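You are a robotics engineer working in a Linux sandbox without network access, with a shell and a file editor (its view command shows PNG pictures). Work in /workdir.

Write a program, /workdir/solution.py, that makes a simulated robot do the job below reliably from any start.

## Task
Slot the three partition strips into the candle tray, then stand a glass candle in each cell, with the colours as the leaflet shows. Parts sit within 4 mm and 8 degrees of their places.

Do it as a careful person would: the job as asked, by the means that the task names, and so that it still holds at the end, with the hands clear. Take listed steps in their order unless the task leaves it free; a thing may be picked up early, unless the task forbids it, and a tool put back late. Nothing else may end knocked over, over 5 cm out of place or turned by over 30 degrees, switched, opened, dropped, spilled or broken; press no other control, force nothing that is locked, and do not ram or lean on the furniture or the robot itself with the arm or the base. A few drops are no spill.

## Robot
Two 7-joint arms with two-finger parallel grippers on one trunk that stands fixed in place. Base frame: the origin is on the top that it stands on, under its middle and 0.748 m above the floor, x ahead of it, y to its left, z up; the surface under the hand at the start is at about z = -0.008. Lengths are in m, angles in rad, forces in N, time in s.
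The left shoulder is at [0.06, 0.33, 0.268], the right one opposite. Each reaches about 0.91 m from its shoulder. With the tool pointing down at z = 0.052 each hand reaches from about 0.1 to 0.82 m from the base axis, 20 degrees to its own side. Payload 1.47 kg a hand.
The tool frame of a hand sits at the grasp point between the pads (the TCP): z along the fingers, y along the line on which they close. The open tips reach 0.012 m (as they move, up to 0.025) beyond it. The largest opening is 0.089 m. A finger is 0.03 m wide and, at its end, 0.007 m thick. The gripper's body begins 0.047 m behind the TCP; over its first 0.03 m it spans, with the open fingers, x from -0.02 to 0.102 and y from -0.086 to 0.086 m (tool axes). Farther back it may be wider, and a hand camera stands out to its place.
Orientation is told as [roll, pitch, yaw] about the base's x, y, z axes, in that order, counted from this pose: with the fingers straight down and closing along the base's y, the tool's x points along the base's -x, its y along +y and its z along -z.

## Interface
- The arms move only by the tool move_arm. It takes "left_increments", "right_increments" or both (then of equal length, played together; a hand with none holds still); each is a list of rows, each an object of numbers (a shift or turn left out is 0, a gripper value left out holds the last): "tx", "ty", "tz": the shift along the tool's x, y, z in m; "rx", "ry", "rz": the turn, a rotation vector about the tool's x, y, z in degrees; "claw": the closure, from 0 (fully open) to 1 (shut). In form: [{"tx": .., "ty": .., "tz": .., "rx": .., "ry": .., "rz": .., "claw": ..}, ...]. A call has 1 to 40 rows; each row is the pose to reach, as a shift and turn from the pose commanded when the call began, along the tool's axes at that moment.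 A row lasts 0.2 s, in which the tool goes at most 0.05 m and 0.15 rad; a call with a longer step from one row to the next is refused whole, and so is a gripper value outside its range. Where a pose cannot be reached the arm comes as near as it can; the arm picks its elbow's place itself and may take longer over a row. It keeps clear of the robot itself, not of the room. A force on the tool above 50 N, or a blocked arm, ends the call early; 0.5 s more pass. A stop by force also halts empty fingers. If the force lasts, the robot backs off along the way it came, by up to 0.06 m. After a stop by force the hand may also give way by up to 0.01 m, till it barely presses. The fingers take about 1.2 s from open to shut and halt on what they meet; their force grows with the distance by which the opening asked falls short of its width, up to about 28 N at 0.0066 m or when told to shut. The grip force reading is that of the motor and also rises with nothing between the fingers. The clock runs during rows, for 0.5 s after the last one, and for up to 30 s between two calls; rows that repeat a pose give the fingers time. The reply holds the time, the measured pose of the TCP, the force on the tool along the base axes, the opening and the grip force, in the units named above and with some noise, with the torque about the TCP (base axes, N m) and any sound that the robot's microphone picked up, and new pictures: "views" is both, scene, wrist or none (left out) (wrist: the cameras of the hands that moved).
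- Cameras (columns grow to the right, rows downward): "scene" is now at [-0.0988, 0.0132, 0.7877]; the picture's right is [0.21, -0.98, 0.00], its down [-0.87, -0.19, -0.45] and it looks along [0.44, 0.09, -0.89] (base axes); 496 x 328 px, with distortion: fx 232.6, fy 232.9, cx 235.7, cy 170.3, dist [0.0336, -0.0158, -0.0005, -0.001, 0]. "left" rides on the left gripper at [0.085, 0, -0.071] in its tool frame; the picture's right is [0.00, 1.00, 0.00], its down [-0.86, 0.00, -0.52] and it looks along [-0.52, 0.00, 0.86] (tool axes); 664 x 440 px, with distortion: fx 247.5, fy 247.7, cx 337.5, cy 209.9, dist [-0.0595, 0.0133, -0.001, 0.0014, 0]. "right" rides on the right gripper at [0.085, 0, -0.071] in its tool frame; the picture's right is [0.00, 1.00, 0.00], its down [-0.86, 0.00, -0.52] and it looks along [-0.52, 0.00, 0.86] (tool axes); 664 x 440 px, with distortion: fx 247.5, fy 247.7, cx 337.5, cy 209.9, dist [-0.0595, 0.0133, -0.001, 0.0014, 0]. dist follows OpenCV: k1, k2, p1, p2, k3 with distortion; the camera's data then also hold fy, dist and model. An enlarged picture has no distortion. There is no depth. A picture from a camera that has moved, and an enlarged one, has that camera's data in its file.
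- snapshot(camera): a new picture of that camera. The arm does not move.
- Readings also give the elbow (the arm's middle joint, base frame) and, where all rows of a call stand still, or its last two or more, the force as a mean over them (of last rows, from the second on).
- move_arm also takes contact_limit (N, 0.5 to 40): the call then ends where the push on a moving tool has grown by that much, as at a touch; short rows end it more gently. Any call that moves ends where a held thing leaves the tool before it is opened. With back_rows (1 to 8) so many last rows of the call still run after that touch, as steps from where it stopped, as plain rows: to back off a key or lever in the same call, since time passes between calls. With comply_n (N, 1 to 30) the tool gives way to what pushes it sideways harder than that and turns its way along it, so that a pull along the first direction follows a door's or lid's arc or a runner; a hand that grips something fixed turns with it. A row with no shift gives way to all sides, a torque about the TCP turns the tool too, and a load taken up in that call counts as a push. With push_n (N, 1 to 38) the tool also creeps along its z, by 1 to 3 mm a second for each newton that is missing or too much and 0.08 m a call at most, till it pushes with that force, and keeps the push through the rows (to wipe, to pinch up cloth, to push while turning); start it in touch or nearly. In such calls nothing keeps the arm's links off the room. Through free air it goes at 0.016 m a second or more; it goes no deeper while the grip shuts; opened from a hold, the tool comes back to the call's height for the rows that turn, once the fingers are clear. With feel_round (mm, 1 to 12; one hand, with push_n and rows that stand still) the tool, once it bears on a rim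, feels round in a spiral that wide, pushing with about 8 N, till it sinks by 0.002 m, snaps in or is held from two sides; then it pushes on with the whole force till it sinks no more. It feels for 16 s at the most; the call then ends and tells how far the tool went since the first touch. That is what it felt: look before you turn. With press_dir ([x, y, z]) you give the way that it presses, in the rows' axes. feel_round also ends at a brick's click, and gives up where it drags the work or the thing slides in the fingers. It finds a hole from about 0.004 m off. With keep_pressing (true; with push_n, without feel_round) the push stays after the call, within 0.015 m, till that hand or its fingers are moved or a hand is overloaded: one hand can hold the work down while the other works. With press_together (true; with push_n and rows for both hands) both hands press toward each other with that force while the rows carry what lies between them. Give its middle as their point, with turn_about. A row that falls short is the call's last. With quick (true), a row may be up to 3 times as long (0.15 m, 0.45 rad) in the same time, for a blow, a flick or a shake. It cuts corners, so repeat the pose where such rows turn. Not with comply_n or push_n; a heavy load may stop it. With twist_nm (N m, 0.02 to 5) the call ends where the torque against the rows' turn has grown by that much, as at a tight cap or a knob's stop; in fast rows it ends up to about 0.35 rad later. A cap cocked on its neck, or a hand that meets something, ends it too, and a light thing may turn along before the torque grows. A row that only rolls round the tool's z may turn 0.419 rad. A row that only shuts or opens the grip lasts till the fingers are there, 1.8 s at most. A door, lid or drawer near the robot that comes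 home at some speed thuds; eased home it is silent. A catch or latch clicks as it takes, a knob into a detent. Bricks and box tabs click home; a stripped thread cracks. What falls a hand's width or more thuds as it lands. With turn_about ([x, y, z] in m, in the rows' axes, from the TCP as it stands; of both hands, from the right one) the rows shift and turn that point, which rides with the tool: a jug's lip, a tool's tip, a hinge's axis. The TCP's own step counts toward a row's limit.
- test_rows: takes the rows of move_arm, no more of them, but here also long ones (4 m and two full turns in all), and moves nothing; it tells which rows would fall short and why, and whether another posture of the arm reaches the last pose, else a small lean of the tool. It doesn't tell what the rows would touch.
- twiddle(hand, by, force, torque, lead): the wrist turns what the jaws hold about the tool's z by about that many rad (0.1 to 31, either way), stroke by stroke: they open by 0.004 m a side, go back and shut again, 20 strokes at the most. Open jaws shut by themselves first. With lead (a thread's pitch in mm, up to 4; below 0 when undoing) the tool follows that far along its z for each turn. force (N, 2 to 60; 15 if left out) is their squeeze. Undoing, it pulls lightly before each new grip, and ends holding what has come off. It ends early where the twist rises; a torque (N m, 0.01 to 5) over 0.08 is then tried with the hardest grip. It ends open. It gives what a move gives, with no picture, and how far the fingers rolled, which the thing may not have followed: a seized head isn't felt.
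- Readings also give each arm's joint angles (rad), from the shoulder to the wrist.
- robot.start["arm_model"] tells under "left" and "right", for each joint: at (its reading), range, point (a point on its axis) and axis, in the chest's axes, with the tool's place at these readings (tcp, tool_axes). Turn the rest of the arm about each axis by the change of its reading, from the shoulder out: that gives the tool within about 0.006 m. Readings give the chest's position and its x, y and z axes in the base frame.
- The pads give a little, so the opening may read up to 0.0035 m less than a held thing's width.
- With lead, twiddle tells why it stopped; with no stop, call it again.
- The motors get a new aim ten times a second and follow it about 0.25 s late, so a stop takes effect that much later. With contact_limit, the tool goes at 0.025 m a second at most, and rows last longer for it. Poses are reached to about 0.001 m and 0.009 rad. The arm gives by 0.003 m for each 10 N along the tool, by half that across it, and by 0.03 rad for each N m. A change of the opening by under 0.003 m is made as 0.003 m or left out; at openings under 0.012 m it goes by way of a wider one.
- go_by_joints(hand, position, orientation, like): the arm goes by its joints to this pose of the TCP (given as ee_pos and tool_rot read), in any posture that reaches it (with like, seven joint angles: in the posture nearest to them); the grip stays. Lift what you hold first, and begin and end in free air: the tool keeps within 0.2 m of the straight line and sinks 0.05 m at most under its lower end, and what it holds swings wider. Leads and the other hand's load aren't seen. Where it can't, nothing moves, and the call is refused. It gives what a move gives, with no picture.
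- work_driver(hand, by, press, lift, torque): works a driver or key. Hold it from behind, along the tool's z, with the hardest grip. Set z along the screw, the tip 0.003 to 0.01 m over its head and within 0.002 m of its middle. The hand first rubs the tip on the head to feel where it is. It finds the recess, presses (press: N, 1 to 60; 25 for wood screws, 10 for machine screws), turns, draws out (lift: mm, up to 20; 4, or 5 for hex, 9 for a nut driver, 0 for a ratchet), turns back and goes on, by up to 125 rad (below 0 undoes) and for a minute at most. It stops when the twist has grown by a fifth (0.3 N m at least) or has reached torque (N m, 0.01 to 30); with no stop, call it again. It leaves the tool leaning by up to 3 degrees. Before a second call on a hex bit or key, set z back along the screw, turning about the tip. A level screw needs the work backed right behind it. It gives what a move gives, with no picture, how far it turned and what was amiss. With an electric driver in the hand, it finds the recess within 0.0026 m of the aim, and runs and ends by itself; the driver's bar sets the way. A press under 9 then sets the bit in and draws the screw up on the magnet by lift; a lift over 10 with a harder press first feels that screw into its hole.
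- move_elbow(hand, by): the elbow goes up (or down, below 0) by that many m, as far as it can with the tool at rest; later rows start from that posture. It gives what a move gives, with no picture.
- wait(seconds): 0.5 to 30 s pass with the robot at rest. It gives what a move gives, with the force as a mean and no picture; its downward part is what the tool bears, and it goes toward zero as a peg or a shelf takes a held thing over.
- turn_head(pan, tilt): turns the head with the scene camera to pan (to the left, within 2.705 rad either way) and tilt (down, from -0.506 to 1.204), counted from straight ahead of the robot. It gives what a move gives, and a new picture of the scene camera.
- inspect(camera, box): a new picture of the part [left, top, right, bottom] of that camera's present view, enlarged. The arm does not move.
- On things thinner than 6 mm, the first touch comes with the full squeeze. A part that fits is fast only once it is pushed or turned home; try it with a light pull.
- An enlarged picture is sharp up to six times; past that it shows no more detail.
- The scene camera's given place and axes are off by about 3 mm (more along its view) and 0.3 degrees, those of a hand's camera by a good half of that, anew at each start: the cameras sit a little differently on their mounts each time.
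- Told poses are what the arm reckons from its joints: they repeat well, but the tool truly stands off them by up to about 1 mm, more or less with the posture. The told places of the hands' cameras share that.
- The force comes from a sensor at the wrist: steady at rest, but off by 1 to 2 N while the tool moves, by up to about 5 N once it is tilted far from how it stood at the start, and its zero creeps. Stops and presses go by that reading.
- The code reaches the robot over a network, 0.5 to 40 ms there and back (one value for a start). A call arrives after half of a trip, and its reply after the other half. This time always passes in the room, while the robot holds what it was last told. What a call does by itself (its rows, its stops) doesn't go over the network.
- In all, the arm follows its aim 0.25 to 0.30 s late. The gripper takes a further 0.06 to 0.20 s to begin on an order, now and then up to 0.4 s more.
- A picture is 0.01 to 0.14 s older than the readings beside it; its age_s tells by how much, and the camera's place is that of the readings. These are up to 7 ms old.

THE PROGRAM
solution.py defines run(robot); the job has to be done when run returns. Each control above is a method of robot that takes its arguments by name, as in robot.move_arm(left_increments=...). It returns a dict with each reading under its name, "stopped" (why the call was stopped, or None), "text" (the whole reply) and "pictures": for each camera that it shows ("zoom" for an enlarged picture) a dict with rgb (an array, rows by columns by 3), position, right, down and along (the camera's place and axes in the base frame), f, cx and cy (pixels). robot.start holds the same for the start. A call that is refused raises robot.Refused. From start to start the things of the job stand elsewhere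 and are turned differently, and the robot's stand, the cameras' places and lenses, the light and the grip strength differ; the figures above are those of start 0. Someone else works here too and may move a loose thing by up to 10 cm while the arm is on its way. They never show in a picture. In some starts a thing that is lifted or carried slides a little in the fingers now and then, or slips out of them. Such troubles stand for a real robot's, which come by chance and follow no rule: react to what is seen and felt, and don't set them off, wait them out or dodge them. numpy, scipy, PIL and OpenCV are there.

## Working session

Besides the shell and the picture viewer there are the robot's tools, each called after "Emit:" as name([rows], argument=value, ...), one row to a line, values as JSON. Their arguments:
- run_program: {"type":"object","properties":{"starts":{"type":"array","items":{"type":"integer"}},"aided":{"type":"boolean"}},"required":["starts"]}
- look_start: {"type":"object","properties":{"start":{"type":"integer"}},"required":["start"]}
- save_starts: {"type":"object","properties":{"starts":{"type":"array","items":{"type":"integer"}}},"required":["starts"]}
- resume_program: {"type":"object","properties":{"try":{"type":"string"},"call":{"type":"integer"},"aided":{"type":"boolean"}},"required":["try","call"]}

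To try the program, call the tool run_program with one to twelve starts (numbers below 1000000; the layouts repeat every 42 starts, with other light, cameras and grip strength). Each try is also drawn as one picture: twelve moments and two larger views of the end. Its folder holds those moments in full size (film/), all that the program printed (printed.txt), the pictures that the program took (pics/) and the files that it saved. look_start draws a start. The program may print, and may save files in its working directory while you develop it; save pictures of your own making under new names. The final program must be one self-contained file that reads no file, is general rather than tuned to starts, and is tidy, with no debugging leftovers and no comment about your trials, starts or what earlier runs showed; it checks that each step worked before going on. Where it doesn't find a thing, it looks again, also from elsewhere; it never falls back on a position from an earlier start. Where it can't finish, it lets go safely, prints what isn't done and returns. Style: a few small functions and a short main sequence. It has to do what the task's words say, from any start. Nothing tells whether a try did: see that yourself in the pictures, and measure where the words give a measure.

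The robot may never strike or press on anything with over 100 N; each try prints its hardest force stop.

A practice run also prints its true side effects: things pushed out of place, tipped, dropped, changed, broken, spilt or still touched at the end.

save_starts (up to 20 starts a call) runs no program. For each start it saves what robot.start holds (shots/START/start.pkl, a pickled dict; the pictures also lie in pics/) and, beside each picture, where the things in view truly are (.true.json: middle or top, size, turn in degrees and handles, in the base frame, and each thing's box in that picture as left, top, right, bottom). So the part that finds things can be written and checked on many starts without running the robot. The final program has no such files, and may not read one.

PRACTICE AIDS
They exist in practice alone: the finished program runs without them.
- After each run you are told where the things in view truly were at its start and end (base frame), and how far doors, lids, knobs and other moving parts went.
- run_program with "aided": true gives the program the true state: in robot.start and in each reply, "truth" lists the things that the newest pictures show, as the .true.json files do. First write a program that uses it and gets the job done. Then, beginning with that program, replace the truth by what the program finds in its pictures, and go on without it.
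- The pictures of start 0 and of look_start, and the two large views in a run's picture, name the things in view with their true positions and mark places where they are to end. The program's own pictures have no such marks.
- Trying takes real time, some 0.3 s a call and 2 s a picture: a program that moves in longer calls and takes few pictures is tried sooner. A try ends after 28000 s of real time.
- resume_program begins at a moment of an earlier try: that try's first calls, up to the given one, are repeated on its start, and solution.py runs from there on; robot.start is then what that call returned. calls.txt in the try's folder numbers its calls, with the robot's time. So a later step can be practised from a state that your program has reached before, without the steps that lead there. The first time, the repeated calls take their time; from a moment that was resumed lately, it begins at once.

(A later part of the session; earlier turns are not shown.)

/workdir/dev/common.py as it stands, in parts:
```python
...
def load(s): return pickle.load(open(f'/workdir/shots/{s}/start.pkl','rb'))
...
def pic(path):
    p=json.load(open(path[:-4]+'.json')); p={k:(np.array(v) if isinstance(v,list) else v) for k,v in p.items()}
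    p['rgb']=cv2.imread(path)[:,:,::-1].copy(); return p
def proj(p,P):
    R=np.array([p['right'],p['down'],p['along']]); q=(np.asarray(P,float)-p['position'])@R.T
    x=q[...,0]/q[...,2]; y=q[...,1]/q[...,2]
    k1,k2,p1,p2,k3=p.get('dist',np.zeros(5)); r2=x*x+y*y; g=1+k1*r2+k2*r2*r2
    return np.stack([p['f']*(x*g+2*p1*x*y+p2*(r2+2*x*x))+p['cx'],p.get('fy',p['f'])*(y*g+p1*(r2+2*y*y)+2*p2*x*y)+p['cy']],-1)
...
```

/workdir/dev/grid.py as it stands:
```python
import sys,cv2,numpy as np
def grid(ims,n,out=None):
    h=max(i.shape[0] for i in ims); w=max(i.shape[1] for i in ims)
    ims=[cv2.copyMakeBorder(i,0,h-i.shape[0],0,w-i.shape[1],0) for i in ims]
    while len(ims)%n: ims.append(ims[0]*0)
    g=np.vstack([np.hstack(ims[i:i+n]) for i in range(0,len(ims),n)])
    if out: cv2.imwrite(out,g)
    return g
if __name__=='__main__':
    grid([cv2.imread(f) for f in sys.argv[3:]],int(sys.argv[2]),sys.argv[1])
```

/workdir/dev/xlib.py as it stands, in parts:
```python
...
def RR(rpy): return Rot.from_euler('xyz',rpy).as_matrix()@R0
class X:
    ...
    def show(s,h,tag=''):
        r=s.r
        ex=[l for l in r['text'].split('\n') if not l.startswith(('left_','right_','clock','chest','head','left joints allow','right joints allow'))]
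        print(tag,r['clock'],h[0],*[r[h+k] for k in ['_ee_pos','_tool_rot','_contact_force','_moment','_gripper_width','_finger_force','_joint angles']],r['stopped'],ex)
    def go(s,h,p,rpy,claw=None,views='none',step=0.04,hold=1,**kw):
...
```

```bash
cd /workdir; P=runs/005_start0/pics; cut -c1-330 runs/005_start0/printed.txt; ls $P | grep png | tr '\n' ' '; python3 dev/grid.py view/a.png 2 $(ls $P/*zoom.png | sed -n '1p;2p;4,7p')
```

```text
go 1.6 r [0.3496, -0.2999, 0.2496] [0.0, -0.002, 0.001] [0.1, 0.3, 0.5] [-0.04, 0.02, 0.0] 0.0888 0.1 [0.911, -0.824, -0.623, 2.52, -0.454, 1.363, -2.587] None []
go 3.6 l [0.3802, 0.0402, 0.07] [-0.002, 0.002, -0.311] [0.1, -0.1, 0.3] [0.02, 0.01, -0.01] 0.0888 0.1 [0.906, 0.147, -0.169, 2.377, 0.047, 0.621, -2.754] None []
go 7.7 l [0.2843, 0.325, 0.1298] [-0.003, -0.004, 1.658] [0.1, 0.1, 0.0] [0.0, 0.02, 0.0] 0.0263 0.0 [0.241, -0.84, -0.248, 2.988, -0.225, 0.986, -1.286] None []
 8.8 l [0.2845, 0.3248, 0.1299] [-0.003, -0.005, 1.656] [0.1, 0.1, 0.2] [0.0, 0.02, 0.02] 0.0263 0.0 [0.243, -0.838, -0.246, 2.986, -0.225, 0.986, -1.286] None []
go 10.6 l [0.2837, 0.3253, 0.0482] [-0.002, 0.003, 1.655] [0.1, 0.3, 0.4] [-0.05, 0.01, 0.01] 0.0263 0.1 [0.227, -0.51, -0.312, 3.1, -0.284, 0.548, -1.29] None []
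claw 1.0 12.2 l [0.284, 0.3253, 0.0484] [-0.003, 0.005, 1.66] [1.5, 0.1, 0.6] [-0.01, -0.03, 0.11] 0.0031 24.7 [0.227, -0.51, -0.312, 3.1, -0.283, 0.546, -1.286] None []
go 14.0 l [0.2846, 0.3245, 0.1301] [0.003, -0.004, 1.654] [0.4, 0.4, -0.5] [-0.06, 0.06, -0.01] 0.0028 25.2 [0.248, -0.831, -0.251, 2.981, -0.223, 0.991, -1.285] None []
go 17.4 l [0.3603, 0.0394, 0.1607] [-0.003, 0.002, 0.005] [0.0, -0.2, -0.2] [0.04, 0.01, 0.01] 0.0028 25.4 [0.96, -0.087, -0.19, 2.342, -0.016, 0.885, -2.356] None []
go 20.4 r [0.3579, -0.1561, 0.211] [0.113, -0.567, 1.191] [-0.2, -0.6, 0.0] [0.08, -0.03, -0.01] 0.0888 0.0 [1.805, -2.021, -1.077, 2.665, -1.286, 1.618, -3.06] None ['right hand out of reach, approached as far as the arm can: row 11 (row 11: joint 2, 7 at its end (1 is at the shoulder); short by 0.009 m and 0.087 rad)']
go 23.9 l [0.3603, 0.04, 0.1598] [-0.002, 0.002, 1.562] [-0.1, 0.3, 0.1] [-0.04, -0.01, 0.0] 0.0028 25.5 [0.859, -0.087, -0.089, 2.346, -0.01, 0.88, -0.803] None []
go 25.7 l [0.3584, 0.1995, 0.2506] [-0.002, 0.0, 1.571] [0.1, 0.1, -0.2] [-0.01, 0.01, -0.01] 0.0028 24.7 [0.731, -0.532, -0.272, 2.452, -0.147, 1.21, -1.023] None []
go 26.5 r [0.357, -0.1562, 0.211] [0.112, -0.567, 1.197] [-0.2, -0.7, -0.5] [0.13, -0.03, -0.01] 0.0888 0.1 [1.805, -2.019, -1.077, 2.665, -1.281, 1.616, -3.065] None ['right hand out of reach, approached as far as the arm can: row 1 (row 1: joint 2, 7 at its end (1 is at the shoulder); short by 0.005 m and 0.122 rad)']
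go 27.3 r [0.3566, -0.1549, 0.2121] [0.106, -0.56, 1.21] [0.1, -0.4, -0.8] [0.11, 0.0, 0.01] 0.0888 0.0 [1.824, -2.021, -1.065, 2.658, -1.281, 1.632, -3.063] None ['right hand out of reach, approached as far as the arm can: row 1 (row 1: joint 2, 7 at its end (1 is at the shoulder); short by 0.004 m and 0.105 rad)']
claw 0 28.1 r [0.3566, -0.155, 0.2121] [0.106, -0.56, 1.21] [0.2, -0.4, -0.7] [0.11, 0.01, 0.02] 0.0888 0.0 [1.824, -2.021, -1.065, 2.658, -1.281, 1.632, -3.063] None []
claw 0.2 29.3 r [0.3566, -0.155, 0.212] [0.106, -0.56, 1.21] [0.1, -0.5, -0.7] [0.12, 0.01, 0.02] 0.0708 0.0 [1.824, -2.021, -1.065, 2.658, -1.281, 1.632, -3.063] None []
claw 0.4 30.5 r [0.3566, -0.155, 0.212] [0.106, -0.56, 1.21] [0.1, -0.4, -0.8] [0.13, 0.0, 0.01] 0.0529 0.1 [1.824, -2.021, -1.065, 2.658, -1.281, 1.632, -3.063] None []
claw 0.6 31.7 r [0.3566, -0.155, 0.212] [0.106, -0.56, 1.21] [0.1, -0.5, -0.8] [0.12, 0.0, 0.02] 0.0361 0.0 [1.824, -2.021, -1.065, 2.658, -1.281, 1.632, -3.063] None []
claw 0.8 33.0 r [0.3566, -0.155, 0.2119] [0.106, -0.56, 1.21] [0.1, -0.5, -0.7] [0.12, 0.0, 0.01] 0.0179 0.1 [1.824, -2.021, -1.066, 2.658, -1.281, 1.632, -3.063] None []
claw 0.9 34.2 r [0.3565, -0.155, 0.2119] [0.106, -0.56, 1.21] [0.1, -0.4, -0.7] [0.11, 0.0, 0.01] 0.0081 0.0 [1.824, -2.021, -1.066, 2.658, -1.281, 1.632, -3.063] None []
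claw 1.0 35.4 r [0.3565, -0.155, 0.2118] [0.106, -0.56, 1.21] [0.1, -0.4, -0.7] [0.11, 0.0, 0.01] 0.0 22.4 [1.824, -2.021, -1.066, 2.658, -1.281, 1.632, -3.063] None []
{'stopped': None, 'text': 'right hand would fall short: row 1 (row 1: joint 2, 7 at its end (1 is at the shoulder); short by 0.297 m and 0.0 rad; another posture of the arm reaches the last pose)', 'right hand would fall short': 'row 1 (row 1: joint 2, 7 at its end (1 is at the shoulder); short by 0.297 m and 0.0 rad; another po
000_left.png 000_right.png 000_scene.png 001_right.png 002_left.png 003_zoom.png 004_zoom.png 005_zoom.png 006_left.png 009_zoom.png 010_left.png 011_left.png 012_left.png 014_left.png 015_zoom.png 016_right.png 016_scene.png 017_zoom.png 018_left.png 019_zoom.png 022_right.png 024_right.png 025_right.png 026_right.png 027_right.png 029_right.png 030_right.png 031_right.png 
```

View /workdir/view/a.png

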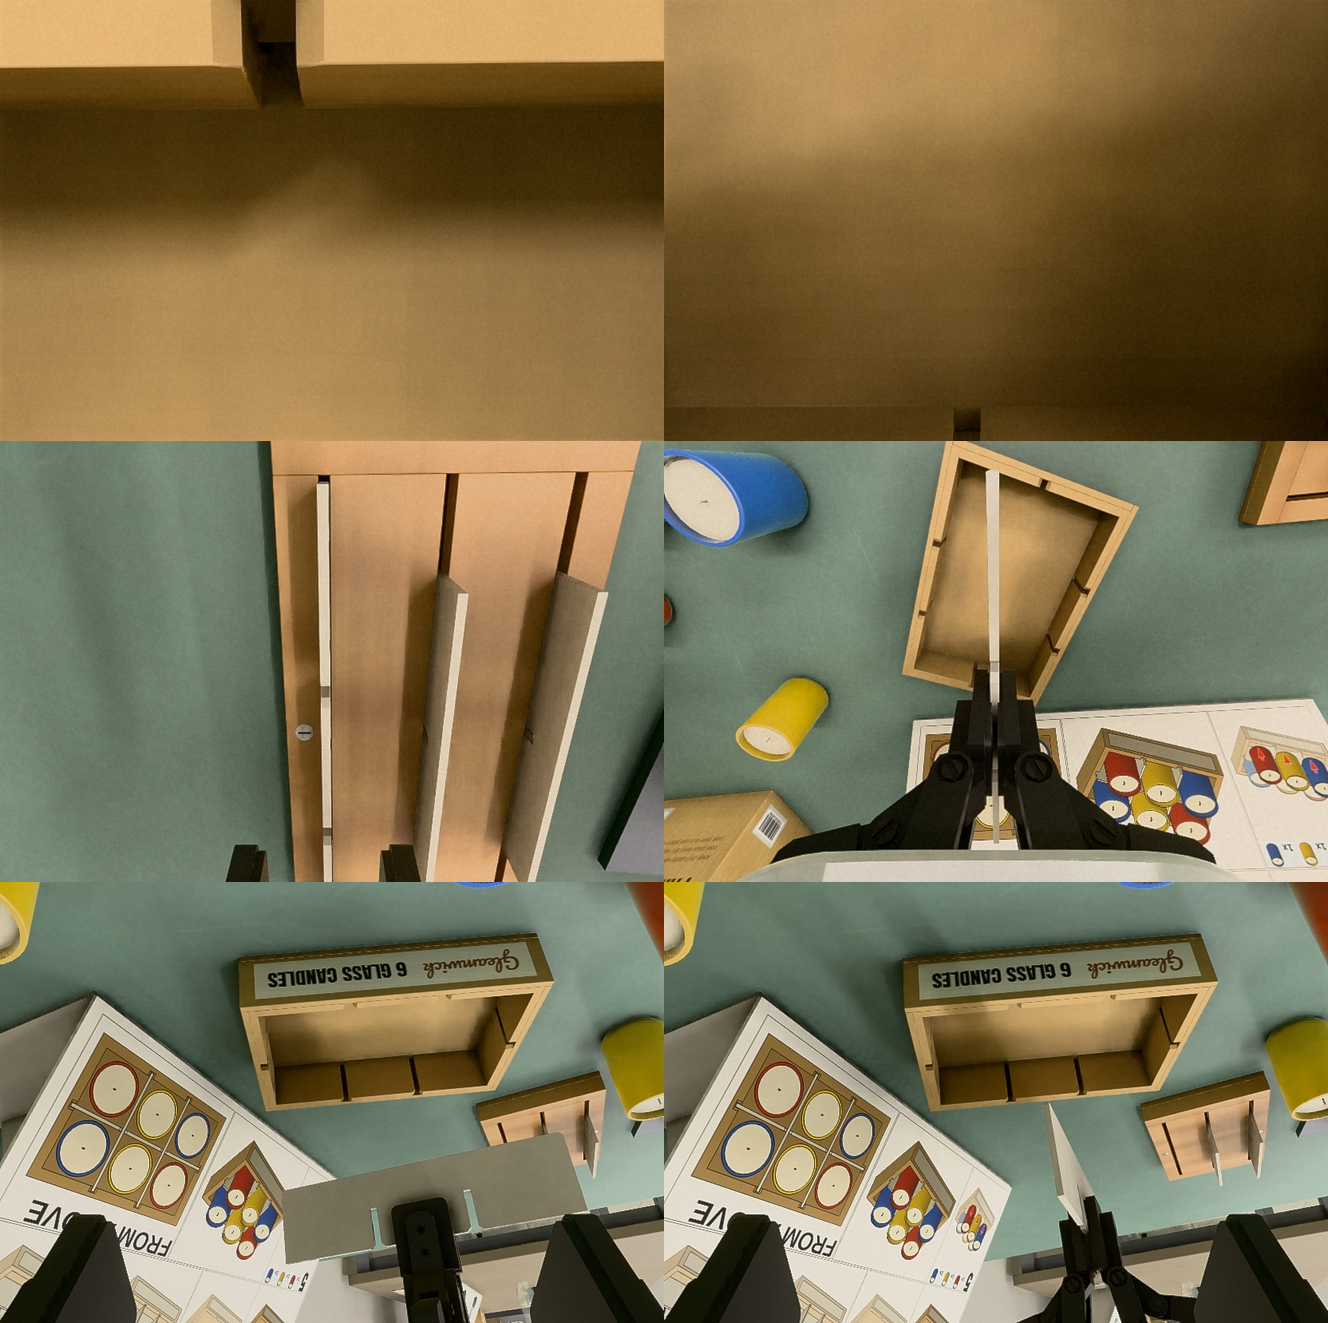

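```bash
cd /workdir; P=runs/005_start0/pics; python3 dev/grid.py view/a.png 2 $P/002_left.png $P/005_zoom.png $P/011_left.png $P/026_right.png; cat $P/005_zoom.json; cat $P/015_zoom.json; python3 - <<'E'
import sys; sys.path.insert(0,'dev')
from common import *
from xlib import RR
np.set_printoptions(precision=4,suppress=True,linewidth=200)
for s in range(8):
    d=load(s)
    for h in ['left','right']:
        p=d['pictures'][h]; R=RR(d[h+'_tool_rot'])
        print(s,h,R.T@(p['position']-d[h+'_ee_pos']),R.T@p['along'],R.T@p['right'],p['f'],p['cx'],p['cy'],p['rgb'].shape,d[h+'_joint angles'])
    p=d['pictures']['scene']; print(p['position'],p['f'],p['rgb'].shape)
E
```

```text
{"position": [0.299, 0.0669, 0.1403], "right": [0.3066, 0.9519, -0.0023], "down": [0.8166, -0.2618, 0.5144], "along": [0.489, -0.1596, -0.8575], "f": 372.5, "cx": 333.7, "cy": 336.8, "age_s": 0.031}{"position": [0.2749, 0.0396, 0.2312], "right": [-0.0058, 1.0, -0.0028], "down": [0.8578, 0.0065, 0.514], "along": [0.514, 0.0005, -0.8578], "f": 293.2, "cx": 333.3, "cy": 199.8, "age_s": 0.034}0 left [ 0.0853  0.0007 -0.0702] [-0.5159  0.0004  0.8566] [-0.0011  1.     -0.001 ] 247.5 337.5 209.9 (440, 664, 3) [0.86, -0.318, -0.215, 2.15, -0.068, 1.304, -2.466]
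0 right [ 0.085   0.0006 -0.0714] [-0.5168  0.0011  0.8561] [ 0.0006  1.     -0.0009] 247.5 337.5 209.9 (440, 664, 3) [1.15, -0.412, -0.695, 2.269, -0.279, 1.21, -2.545]
[-0.0988  0.0132  0.7877] 232.6 (328, 496, 3)
1 left [ 0.0854  0.0004 -0.0702] [-0.5179 -0.0003  0.8555] [-0.0006  1.      0.    ] 247.5 337.5 209.9 (440, 664, 3) [-1.377, -0.267, -0.023, 2.1, -0.007, 1.307, 1.744]
1 right [ 0.0848  0.0007 -0.0716] [-0.5177 -0.0013  0.8556] [-0.001   1.      0.0009] 247.5 337.5 209.9 (440, 664, 3) [0.244, 0.302, 0.429, 1.618, -0.131, 1.251, -2.442]
[-0.0942  0.008   0.7912] 217.1 (328, 496, 3)
2 left [ 0.0855  0.0004 -0.0702] [-0.5167  0.001   0.8562] [ 0.0011  1.     -0.0005] 247.5 337.5 209.9 (440, 664, 3) [0.867, -0.515, -0.278, 2.187, -0.136, 1.454, -2.499]
2 right [ 0.0848  0.0007 -0.0716] [-0.5163  0.0022  0.8564] [ 0.0015  1.     -0.0017] 247.5 337.5 209.9 (440, 664, 3) [0.476, -0.072, 0.059, 1.967, 0.003, 1.244, -2.608]
[-0.1002  0.0089  0.7858] 247.9 (328, 496, 3)
3 left [ 0.0853  0.0005 -0.0698] [-0.5186 -0.0001  0.8551] [-0.0019  1.     -0.001 ] 247.5 337.5 209.9 (440, 664, 3) [0.838, -0.236, -0.368, 2.117, -0.089, 1.248, -2.635]
3 right [ 0.085   0.0007 -0.0717] [-0.5178  0.0003  0.8555] [-0.0005  1.     -0.0006] 247.5 337.5 209.9 (440, 664, 3) [1.159, -0.215, -0.639, 2.096, -0.136, 1.222, -2.564]
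[-0.1035 -0.0073  0.7831] 241.5 (328, 496, 3)
4 left [ 0.0857  0.0004 -0.0702] [-0.5182  0.0005  0.8553] [-0.0003  1.     -0.0008] 247.5 337.5 209.9 (440, 664, 3) [0.648, -0.194, 0.035, 1.953, 0.007, 1.382, -2.463]
4 right [ 0.0849  0.0007 -0.0716] [-0.518  -0.0001  0.8554] [-0.0004  1.     -0.0002] 247.5 337.5 209.9 (440, 664, 3) [1.112, -0.6, -0.644, 2.213, -0.349, 1.438, -2.536]
[-0.094  -0.0001  0.7909] 239.5 (328, 496, 3)
5 left [ 0.0856  0.0004 -0.0702] [-0.5161  0.0001  0.8566] [-0.0002  1.     -0.0003] 247.5 337.5 209.9 (440, 664, 3) [0.674, -0.129, 0.049, 1.958, 0.009, 1.311, -2.423]
5 right [ 0.0851  0.0007 -0.0714] [-0.5174  0.0002  0.8558] [-0.0004  1.     -0.0005] 247.5 337.5 209.9 (440, 664, 3) [-1.023, -0.506, 0.703, 2.276, 0.333, 1.281, 2.658]
[-0.097  -0.0003  0.7881] 233.3 (328, 496, 3)
6 left [ 0.0857  0.0007 -0.0703] [-0.5185  0.0011  0.8551] [-0.0007  1.     -0.0017] 247.5 337.5 209.9 (440, 664, 3) [0.634, -0.126, 0.087, 2.018, 0.012, 1.248, -2.426]
6 right [ 0.0847  0.0007 -0.0719] [-0.5182 -0.0002  0.8553] [-0.001   1.     -0.0003] 247.5 337.5 209.9 (440, 664, 3) [-0.984, -0.504, 0.515, 2.117, 0.243, 1.477, 2.595]
[-0.1006 -0.0043  0.7851] 262.4 (328, 496, 3)
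7 left [ 0.0855  0.0006 -0.0702] [-0.5166 -0.0001  0.8562] [-0.0017  1.     -0.0009] 247.5 337.5 209.9 (440, 664, 3) [0.611, 0.264, 0.154, 1.733, -0.044, 1.148, -2.365]
7 right [ 0.0848  0.0005 -0.0714] [-0.5171  0.0008  0.8559] [-0.0004  1.     -0.0012] 247.5 337.5 209.9 (440, 664, 3) [-1.499, -0.265, -0.045, 2.105, -0.012, 1.302, 1.602]
[-0.1112 -0.0298  0.7832] 259.4 (328, 496, 3)
```

View /workdir/view/a.png

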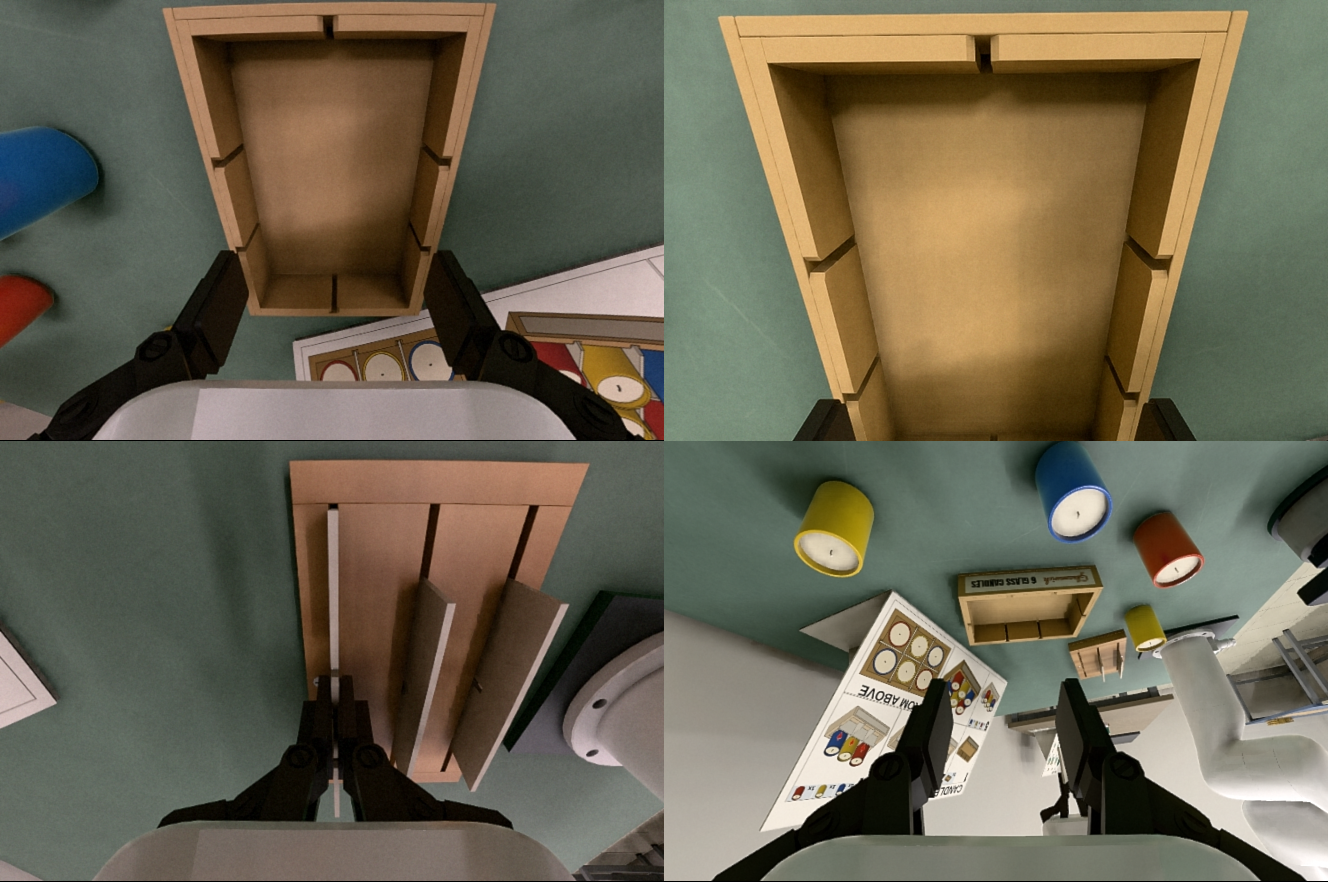

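```bash
cd /workdir; cat > dev/zero.py <<'E'
from common import *
from scipy.spatial.transform import Rotation as Rot
np.set_printoptions(precision=4,suppress=True,linewidth=200)
d=load(0)
for h in ['left','right']:
    m=d['arm_model'][h]; R=np.eye(3); t=np.zeros(3)
    for i in range(7):
        a=np.array(m['axis'][i]); p=np.array(m['point'][i])
        print(h,i+1,R@p+t,R@a)
        Ri=Rot.from_rotvec(-a/np.linalg.norm(a)*m['at'][i]).as_matrix(); t=R@(p-Ri@p)+t; R=R@Ri
    print(R@m['tcp']+t); print(R@np.array(m['tool_axes']).T)
E
python3 dev/zero.py
```

```text
left 1 [0.06 0.33 0.  ] [ 0.  0. -1.]
left 2 [0.06 0.33 0.  ] [0. 1. 0.]
left 3 [0.06   0.3299 0.293 ] [-0.0001  0.     -1.    ]
left 4 [0.1125 0.33   0.2931] [0.0001 1.     0.    ]
left 5 [0.035  0.33   0.6356] [-0.0001  0.     -1.    ]
left 6 [0.035  0.33   0.6356] [0.0002 1.     0.    ]
left 7 [-0.041   0.3301  0.7326] [-0.0001 -0.     -1.    ]
[-0.041   0.3301  0.8824]
[[-1.     -0.0001  0.0001]
 [ 0.0001 -1.      0.    ]
 [ 0.0001  0.      1.    ]]
right 1 [ 0.06 -0.33  0.  ] [0. 0. 1.]
right 2 [ 0.06 -0.33  0.  ] [0. 1. 0.]
right 3 [ 0.06   -0.33    0.2931] [-0. -0.  1.]
right 4 [ 0.1125 -0.33    0.293 ] [-0.0001  1.      0.    ]
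right 5 [ 0.035  -0.33    0.6355] [-0.     -0.0001  1.    ]
right 6 [ 0.035  -0.33    0.6355] [-0.0001  1.      0.    ]
right 7 [-0.0411 -0.33    0.7324] [ 0. -0.  1.]
[-0.0411 -0.33    0.8822]
[[-1.      0.0001  0.    ]
 [-0.0001 -1.     -0.    ]
 [ 0.     -0.      1.    ]]
```

```bash
cd /workdir; cat > dev/kin.py <<'E'
SIDE={'left':1.0,'right':-1.0}
UPPER=np.array([0.0525,0,0.293]); FORE=np.array([-0.0775,0,0.3425]); HAND=np.array([-0.076,0,0.2468])
QLO=np.array([-3.054,-2.024,-3.054,-0.052,-3.054,-1.658,-3.054]); QHI=np.array([3.054,2.059,3.054,3.159,3.054,3.106,3.054])
def shoulder(h): return np.array([0.06,0.33*SIDE[h],0.268])
def rz(a):
    a=np.asarray(a,float); c,s,o=np.cos(a),np.sin(a),np.zeros_like(a)
    return np.stack([c,-s,o,s,c,o,o,o,o+1],-1).reshape(a.shape+(3,3))
def ry(a):
    a=np.asarray(a,float); c,s,o=np.cos(a),np.sin(a),np.zeros_like(a)
    return np.stack([c,o,s,o,o+1,o,-s,o,c],-1).reshape(a.shape+(3,3))
def wrap(a): return (np.asarray(a)+np.pi)%(2*np.pi)-np.pi
def fk(h,q):
    g=-SIDE[h]; q=np.asarray(q,float)
    R3=rz(g*q[...,0])@ry(q[...,1])@rz(g*q[...,2]); E=shoulder(h)+R3@UPPER
    R4=R3@ry(q[...,3]); W=E+R4@FORE; R6=R4@rz(g*q[...,4])@ry(q[...,5])
    return W+R6@HAND,R6@rz(g*q[...,6]+np.pi),E,W
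def ik(h,p,R,q7=np.linspace(-3,3,121)):
    g=-SIDE[h]; R6=R@rz(-g*q7-np.pi); W=p-R6@HAND
    v=np.einsum('nji,nj->ni',R6,shoulder(h)-W); a,b=np.linalg.norm(UPPER),np.linalg.norm(FORE)
    out=[]
    with np.errstate(invalid='ignore'):
        q4=np.arccos(((v*v).sum(1)-a*a-b*b)/(2*a*b))+np.arctan2(UPPER[0],UPPER[2])-np.arctan2(FORE[0],FORE[2])
        v4=-FORE-ry(-q4)@UPPER
        for e in (1,-1):
            q6=e*np.arccos(v4[:,2]/np.hypot(v[:,0],v[:,2]))-np.arctan2(v[:,0],v[:,2])
            u=np.einsum('nij,nj->ni',ry(q6),v)
            q5=np.arctan2(0,v4[:,0])-np.arctan2(u[:,1],u[:,0])
            M=R6@ry(-q6)@rz(-q5)@ry(-q4)
            for s in (1,-1):
                out.append(np.c_[wrap(np.c_[g*np.arctan2(s*M[:,1,2],s*M[:,0,2]),s*np.arccos(M[:,2,2]),g*np.arctan2(s*M[:,2,1],-s*M[:,2,0])]),q4,wrap(g*q5),wrap(q6),q7])
    q=np.vstack(out)
    return q[((q>QLO+0.02)&(q<QHI-0.02)).all(1)]
E
cat dev/xlib.py dev/kin.py - > solution.py <<'E'
def run(robot):
    x=X(robot)
    def jg(h,p,rpy,flip=False):
        q=ik(h,np.array(p),RR(rpy))
        if not len(q): print('no ik',p,rpy); return
        E=fk(h,q)[2]
        c=abs(q[:,2])*0.5+(abs(abs(q[:,4])-2.9) if flip else abs(q[:,4]))-E[:,2]
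        q=q[np.argmin(c)]; print('want',q.round(3))
        try:
            x.r=robot.go_by_joints(hand=h,position=list(p),orientation=list(rpy),like=[float(v) for v in q]); x.show(h,'jg')
        except robot.Refused as e: print('refused',e)
    jg('right',[0.33,-0.55,0.3],[0,0,1.5])
    jg('left',[0.33,0.55,0.3],[0,0,-1.5])
    robot.turn_head(pan=0,tilt=1.2)
    jg('left',[0.33,0.1,0.35],[0,-0.8,3.14])
    robot.snapshot(camera='left')
    jg('left',[0.15,0.12,0.35],[0,-0.6,-2.2])
    robot.snapshot(camera='left')
    jg('left',[0.33,0.55,0.3],[0,0,-1.5])
    jg('right',[0.3,-0.1,0.35],[0,-0.8,2.2])
    robot.snapshot(camera='right')
    jg('left',[0.182,0.414,0.16],[0,0,1.65],True)
    robot.snapshot(camera='right')
    print(robot.test_rows(left_increments=[{'tz':0.11}])['text'])
    x.go('left',[0.182,0.414,0.08],[0,0,1.65],claw=0.7,step=0.02,views='both')
    robot.snapshot(camera='right')
    x.go('left',[0.182,0.414,0.16],[0,0,1.65],step=0.02)
    jg('left',[0.205,0.137,0.16],[0,0,1.1])
    jg('left',[0.33,0.55,0.3],[0,0,-1.5])
    for p,ys in [((0.0,-0.1),(0,3.1)),((0.127,-0.012),(0,1.5)),((0.02,0.17),(0,1.57))]:
        for y in ys:
            print('--',p,y)
            jg('right',[*p,0.16],[0,0,y])
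            print(robot.test_rows(right_increments=[{'tz':0.11}])['text'])
    robot.snapshot(camera='scene')
E
```

```text
(no output)
```

Emit:
run_program(starts=[15], aided=true)

```text
start 15: the program ran to its end; ended at 54 s after 31 calls; force stops 0; side effects: none; picture: runs/006_start15/film.png
truly, at the start (base frame, m): candle tray middle [0.205, 0.137, 0.009], turned 65.0 degrees; long partition strip middle [0.259, 0.422, 0.018], turned -85.0 degrees; short partition strip middle [0.182, 0.414, 0.018], turned -85.0 degrees; short partition strip middle [0.22, 0.418, 0.018], turned -85.0 degrees; glass candle middle [0.154, -0.074, 0.023], turned 115.0 degrees; glass candle middle [0.372, 0.327, 0.023], turned 94.0 degrees; glass candle middle [0.236, -0.073, 0.023], turned -58.0 degrees; glass candle middle [0.371, 0.188, 0.023], turned 98.0 degrees; glass candle middle [0.087, -0.2, 0.023], turned 148.0 degrees; glass candle middle [0.34, -0.19, 0.023], turned -41.0 degrees; leaflet middle [0.562, 0.14, 0.132], turned -82.0 degrees; partition strip carton middle [0.726, -0.273, 0.064], turned -81.0 degrees
truly, at the end (base frame, m): candle tray middle [0.205, 0.137, 0.009], turned 65.0 degrees; long partition strip middle [0.259, 0.422, 0.018], turned -85.0 degrees; short partition strip middle [0.182, 0.414, 0.018], turned -85.0 degrees; short partition strip middle [0.22, 0.418, 0.018], turned -85.0 degrees; glass candle middle [0.154, -0.074, 0.023], turned 115.0 degrees; glass candle middle [0.372, 0.327, 0.023], turned 94.0 degrees; glass candle middle [0.236, -0.073, 0.023], turned -58.0 degrees; glass candle middle [0.371, 0.188, 0.023], turned 98.0 degrees; glass candle middle [0.087, -0.2, 0.023], turned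 148.0 degrees; glass candle middle [0.34, -0.19, 0.023], turned -41.0 degrees
and out of reach, approached as far as the arm can: row 25 (row 25: joint 2, 4 at its end (1 is at the shoulder); short by 0.006 m and 0.052 rad)']
go 29.1 l [0.1818, 0.4137, 0.1606] [0.007, -0.002, 1.653] [0.2, 0.0, -0.1] [-0.02, 0.04, -0.01] 0.0262 0.1 [0.403, -1.78, -0.714, 2.993, -0.74, 1.899, -1.187] None []
want [ 0.948 -0.783 -0.022  2.882 -0.018  1.042 -1.1  ]
jg 31.0 l [0.2049, 0.137, 0.1598] [0.005, -0.002, 1.098] [0.1, 0.2, -0.1] [-0.04, 0.02, 0.0] 0.0262 0.1 [0.942, -0.778, -0.017, 2.88, -0.014, 1.045, -1.105] None []
want [-0.706 -0.445  0.018  2.262  0.008  1.325  0.95 ]
jg 34.0 l [0.3298, 0.5504, 0.3] [0.004, -0.005, -1.497] [0.4, 0.1, 0.0] [-0.01, 0.07, 0.0] 0.0262 0.0 [-0.702, -0.445, 0.01, 2.262, 0.012, 1.326, 0.948] None []
-- (0.0, -0.1) 0
want [ 1.848 -0.802 -0.022  2.892 -0.018  1.052 -1.3  ]
jg 38.3 r [0.0002, -0.1003, 0.1602] [0.0, -0.003, -0.003] [0.0, -0.2, 0.0] [0.03, 0.0, 0.0] 0.0889 0.1 [1.831, -0.803, -0.003, 2.892, -0.007, 1.054, -1.307] None []
right hand would fall short: row 1 (row 1: the arm would meet the robot's body; short by 0.06 m and 0.0 rad; no clear posture reaches the last pose from here; it does with the tool turned by [0.262, 0.0, 0.0] rad about the base axes)
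-- (0.0, -0.1) 3.1
want [ 1.801 -0.802  0.025  2.892  0.021  1.052  1.85 ]
jg 42.6 r [0.0002, -0.1001, 0.1599] [0.002, 0.002, 3.098] [0.0, 0.0, 0.3] [0.0, 0.0, 0.0] 0.0889 0.2 [1.733, -0.803, 0.094, 2.89, 0.075, 1.056, 1.805] None []
right hand would fall short: row 1 (row 1: the arm would meet the robot's body; short by 0.046 m and 0.0 rad; no clear posture reaches the last pose from here; it does with the tool turned by [0.262, -0.017, 0.0] rad about the base axes)
-- (0.127, -0.012) 0
want [ 1.31  -0.409  0.053  2.646  0.027  0.904 -1.8  ]
jg 47.4 r [0.127, -0.0118, 0.16] [0.0, 0.0, -0.004] [0.0, -0.2, -0.1] [0.02, -0.01, 0.0] 0.0889 0.1 [1.316, -0.407, 0.045, 2.644, 0.024, 0.904, -1.794] None []
every row is in reach
-- (0.127, -0.012) 1.5
want [ 1.351 -0.408  0.012  2.646  0.006  0.904  3.   ]
jg 53.4 r [0.1272, -0.0118, 0.1603] [-0.004, 0.0, 1.501] [0.0, 0.0, 0.1] [0.0, 0.01, 0.0] 0.0889 0.1 [1.278, -0.41, 0.086, 2.646, 0.04, 0.904, 2.972] None []
every row is in reach
-- (0.02, 0.17) 0
want [ 1.705  0.179 -0.057  2.026  0.012  0.938 -1.5  ]
refused it found no way there; nothing moved
every row is in reach
-- (0.02, 0.17) 1.57
want [ 1.302  0.191  0.366  2.025 -0.084  0.94  -3.   ]
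refused it found no way there; nothing moved
every row is in reach
```

```bash
cd /workdir; P=runs/006_start15/pics; head -18 runs/006_start15/printed.txt | cut -c1-330; ls $P | grep png | tr '\n' ' '; python3 dev/grid.py view/a.png 2 $(ls $P/*.png | grep -v 000_ | grep -v scene | sed -n '1,4p') $(ls $P/*scene.png | sed -n '2p;4p')
```

```text
want [-0.706 -0.445  0.018  2.262  0.008  1.325  0.95 ]
jg 4.6 r [0.33, -0.5506, 0.2999] [0.0, 0.002, 1.501] [0.0, 0.2, 0.0] [-0.02, 0.0, 0.01] 0.0889 0.1 [-0.691, -0.445, 0.007, 2.262, 0.002, 1.323, 0.955] None []
want [-0.706 -0.445  0.018  2.262  0.008  1.325  0.95 ]
jg 9.5 l [0.3298, 0.5503, 0.2999] [0.0, -0.004, -1.503] [-0.1, -0.2, -0.4] [0.04, -0.01, -0.01] 0.0889 0.0 [-0.702, -0.443, 0.012, 2.26, 0.009, 1.326, 0.946] None []
want [ 0.62   0.148 -0.19   1.592  0.384  2.128  0.5  ]
jg 12.8 l [0.3293, 0.1001, 0.3499] [0.002, -0.796, 3.134] [-0.3, 0.2, 0.9] [-0.02, -0.08, 0.0] 0.0889 0.0 [0.552, 0.141, -0.113, 1.597, 0.377, 2.121, 0.506] None []
want [ 1.514e+00 -1.266e+00 -5.000e-01  2.596e+00 -1.000e-03  1.390e+00
  2.200e+00]
jg 15.4 l [0.1496, 0.1202, 0.3496] [-0.003, -0.6, -2.199] [0.3, 0.0, 0.0] [-0.01, 0.04, -0.02] 0.0889 0.1 [1.421, -1.22, -0.463, 2.595, 0.073, 1.395, 2.117] None []
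want [-0.706 -0.445  0.018  2.262  0.008  1.325  0.95 ]
jg 18.5 l [0.3301, 0.5504, 0.2997] [-0.003, 0.002, -1.503] [-0.2, -0.1, -0.1] [0.02, -0.03, 0.0] 0.0889 0.1 [-0.709, -0.442, 0.021, 2.26, 0.007, 1.326, 0.948] None []
want [ 1.668 -1.017 -0.964  2.3   -0.013  1.311  1.85 ]
jg 21.9 r [0.3002, -0.0998, 0.3497] [-0.004, -0.801, 2.203] [0.2, 0.0, 0.2] [0.01, 0.02, 0.02] 0.0889 0.0 [1.676, -1.028, -0.967, 2.3, -0.023, 1.309, 1.857] None []
want [-1.176 -0.568  0.368  2.732 -2.903 -0.961  0.65 ]
refused it found no way there; nothing moved
every row is in reach
go 27.5 l [0.1866, 0.4159, 0.0839] [-0.005, 0.005, 1.693] [-0.2, -0.1, -0.1] [0.01, -0.05, 0.01] 0.0262 0.1 [0.227, -2.025, -1.203, 3.163, -1.189, 2.011, -1.201] None ['left hand out of reach, approached as far as the arm can: row 25 (row 25: joint 2, 4 at its end (1 is at the shoulder); short by 0.006 m and 0.052 rad)']
go 29.1 l [0.1818, 0.4137, 0.1606] [0.007, -0.002, 1.653] [0.2, 0.0, -0.1] [-0.02, 0.04, -0.01] 0.0262 0.1 [0.403, -1.78, -0.714, 2.993, -0.74, 1.899, -1.187] None []
000_left.png 000_right.png 000_scene.png 004_scene.png 006_left.png 008_left.png 012_right.png 014_right.png 016_left.png 016_scene.png 017_right.png 036_scene.png 
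```

View /workdir/view/a.png

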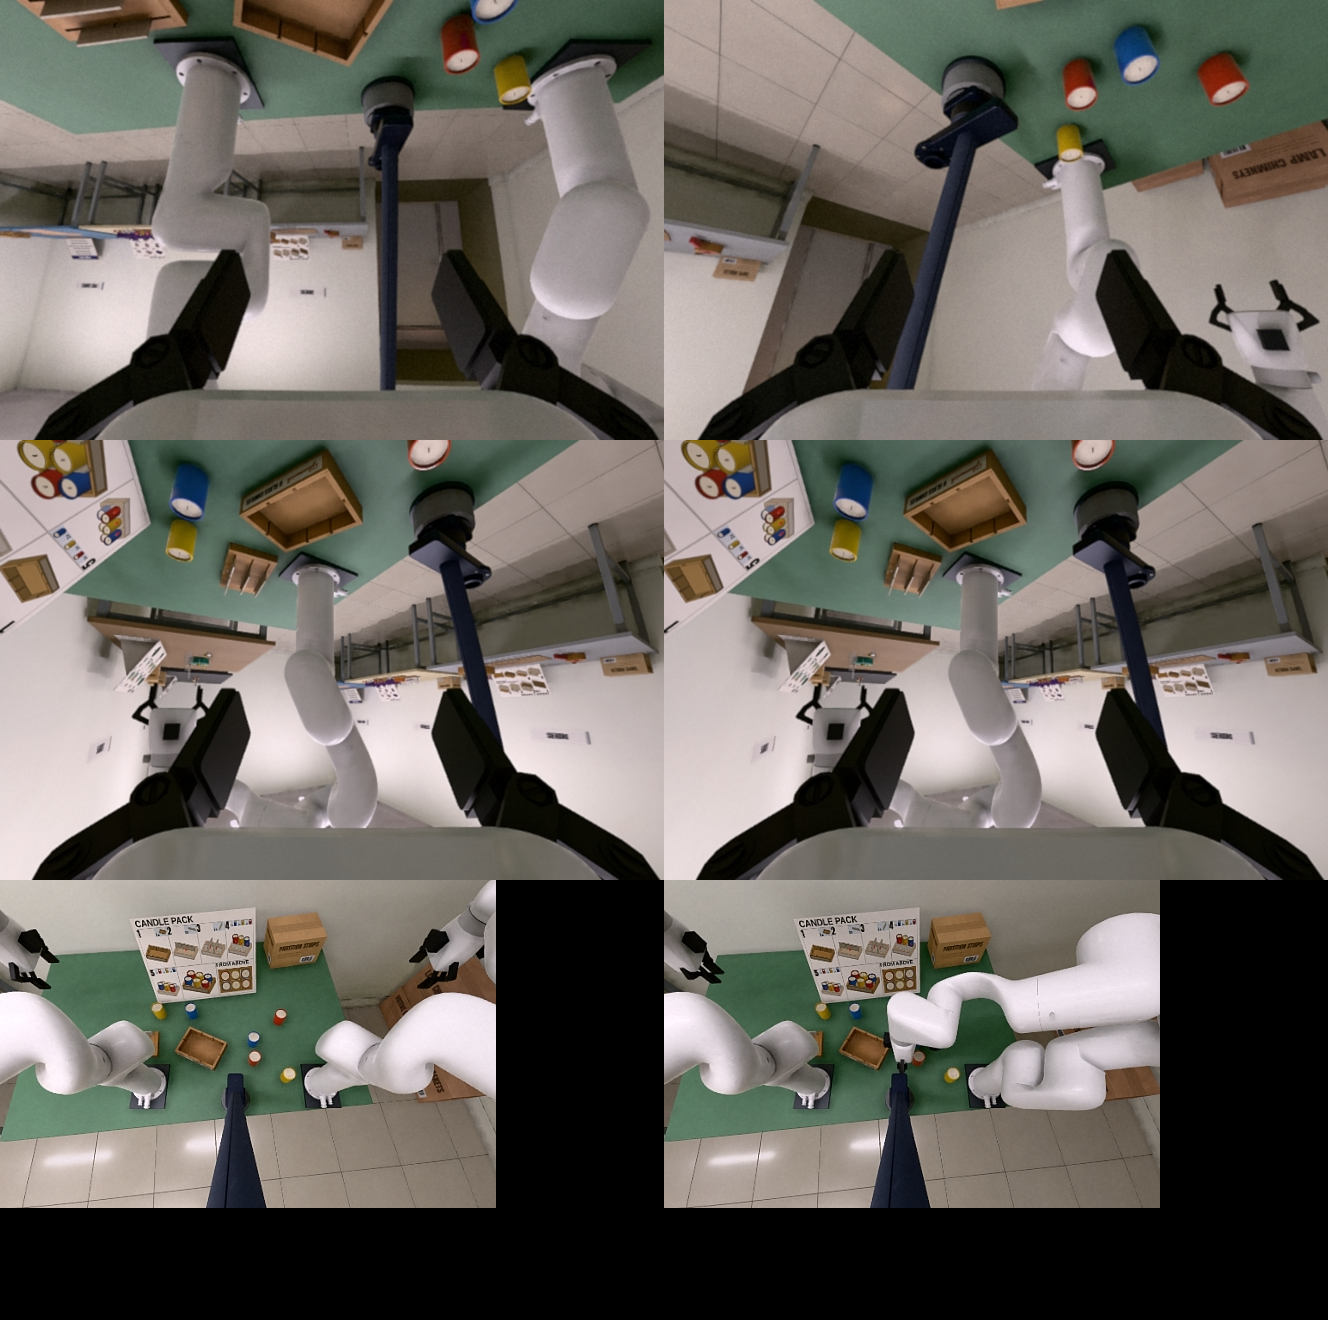

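```bash
cd /workdir; cat > dev/ov.py <<'E'
from common import *
exec(open('dev/xlib.py').read()); exec(open('dev/kin.py').read())
def chain(*pts,step=0.03):
    pts=np.array(pts,float); return np.vstack([np.linspace(a,b,int(np.linalg.norm((b-a)[:3])/step)+2) for a,b in zip(pts,pts[1:])])
L2=chain((0,0,0,.053),(0,.095,0,.053),(0,.095,.12,.053),(0,0,.14,.05),(0,0,.2,.048))
L3=chain((0,0,.2,.048),(.0525,0,.293,.05))
L4=chain((0,0,0,.05),(0,-.085,0,.046),(-.0775,-.075,.11,.044),(-.0775,0,.13,.044),(-.0775,0,.2,.042))
L5=chain((0,0,-.14,.04),(0,0,-.1,.04),(0,.07,-.07,.03),(0,.07,0,.038))
L6=chain((0,.03,0,.04),(-.076,0,-.01,.04),(-.076,0,.1,.04))
def sph(h,q):
    g=-SIDE[h]; S=shoulder(h); R2=rz(g*q[0])@ry(q[1]); R3=R2@rz(g*q[2]); E=S+R3@UPPER; R4=R3@ry(q[3]); W=E+R4@FORE; R5=R4@rz(g*q[4]); R6=R5@ry(q[5])
    return np.vstack([np.c_[(L[:,:3]*[1,g,1])@R.T+o,L[:,3]] for L,R,o in [(L2,R2,S),(L3,R3,S),(L4,R4,E),(L5,R5,W),(L6,R6,W)]]+[chain((*S[:2],0.03,.05),(*S,.05))])
def mast(pan):
    m=np.vstack([chain((0,0,0.02,.047),(0,0,.03,.047)),chain((.025,0,.09,.03),(-.1,0,.09,.03)),chain((-.04,0,.1,.018),(-.11,0,.7,.018))]); m[:,:3]=m[:,:3]@rz(pan).T; return m
def draw(p,S,k=1.5):
    im=cv2.resize(p['rgb'][:,:,::-1],None,fx=k,fy=k); M=np.zeros(im.shape[:2],np.uint8)
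    u=np.random.RandomState(0).randn(300,3); u/=np.linalg.norm(u,axis=1)[:,None]
    p=dict(p); 
    for s in S:
        P=s[:3]+u*s[3]; dd=P-p['position']
        if ((dd@p['along'])/np.linalg.norm(dd,axis=1)).min()<0.5: continue
        cv2.fillConvexPoly(M,cv2.convexHull((proj(p,P)*k).astype(np.int32)),255)
    cv2.drawContours(im,cv2.findContours(M,cv2.RETR_LIST,cv2.CHAIN_APPROX_NONE)[0],-1,(0,0,255),1); return im
P='runs/006_start15/pics/'
qr=[-0.691, -0.445, 0.007, 2.262, 0.002, 1.323, 0.955]; ql=[-0.702, -0.443, 0.012, 2.26, 0.009, 1.326, 0.946]
ims=[draw(pic(P+'006_left.png'),np.vstack([sph('left',[0.552, 0.141, -0.113, 1.597, 0.377, 2.121, 0.506]),sph('right',qr),mast(0)]),1),
draw(pic(P+'012_right.png'),np.vstack([sph('left',ql),mast(0)]),1),
draw(pic(P+'036_scene.png'),np.vstack([sph('left',ql),sph('right',[1.278, -0.41, 0.086, 2.646, 0.04, 0.904, 2.972]),mast(0)]),1.33)]
for s in [1]:
    d=load(s); ims.append(draw(d['pictures']['scene'],np.vstack([sph(h,d[h+'_joint angles']) for h in SIDE]+[mast(d['head pan, tilt'][0])]),1.33))
grid(ims,2,'view/a.png')
E
python3 dev/ov.py
```

```text
(no output)
```

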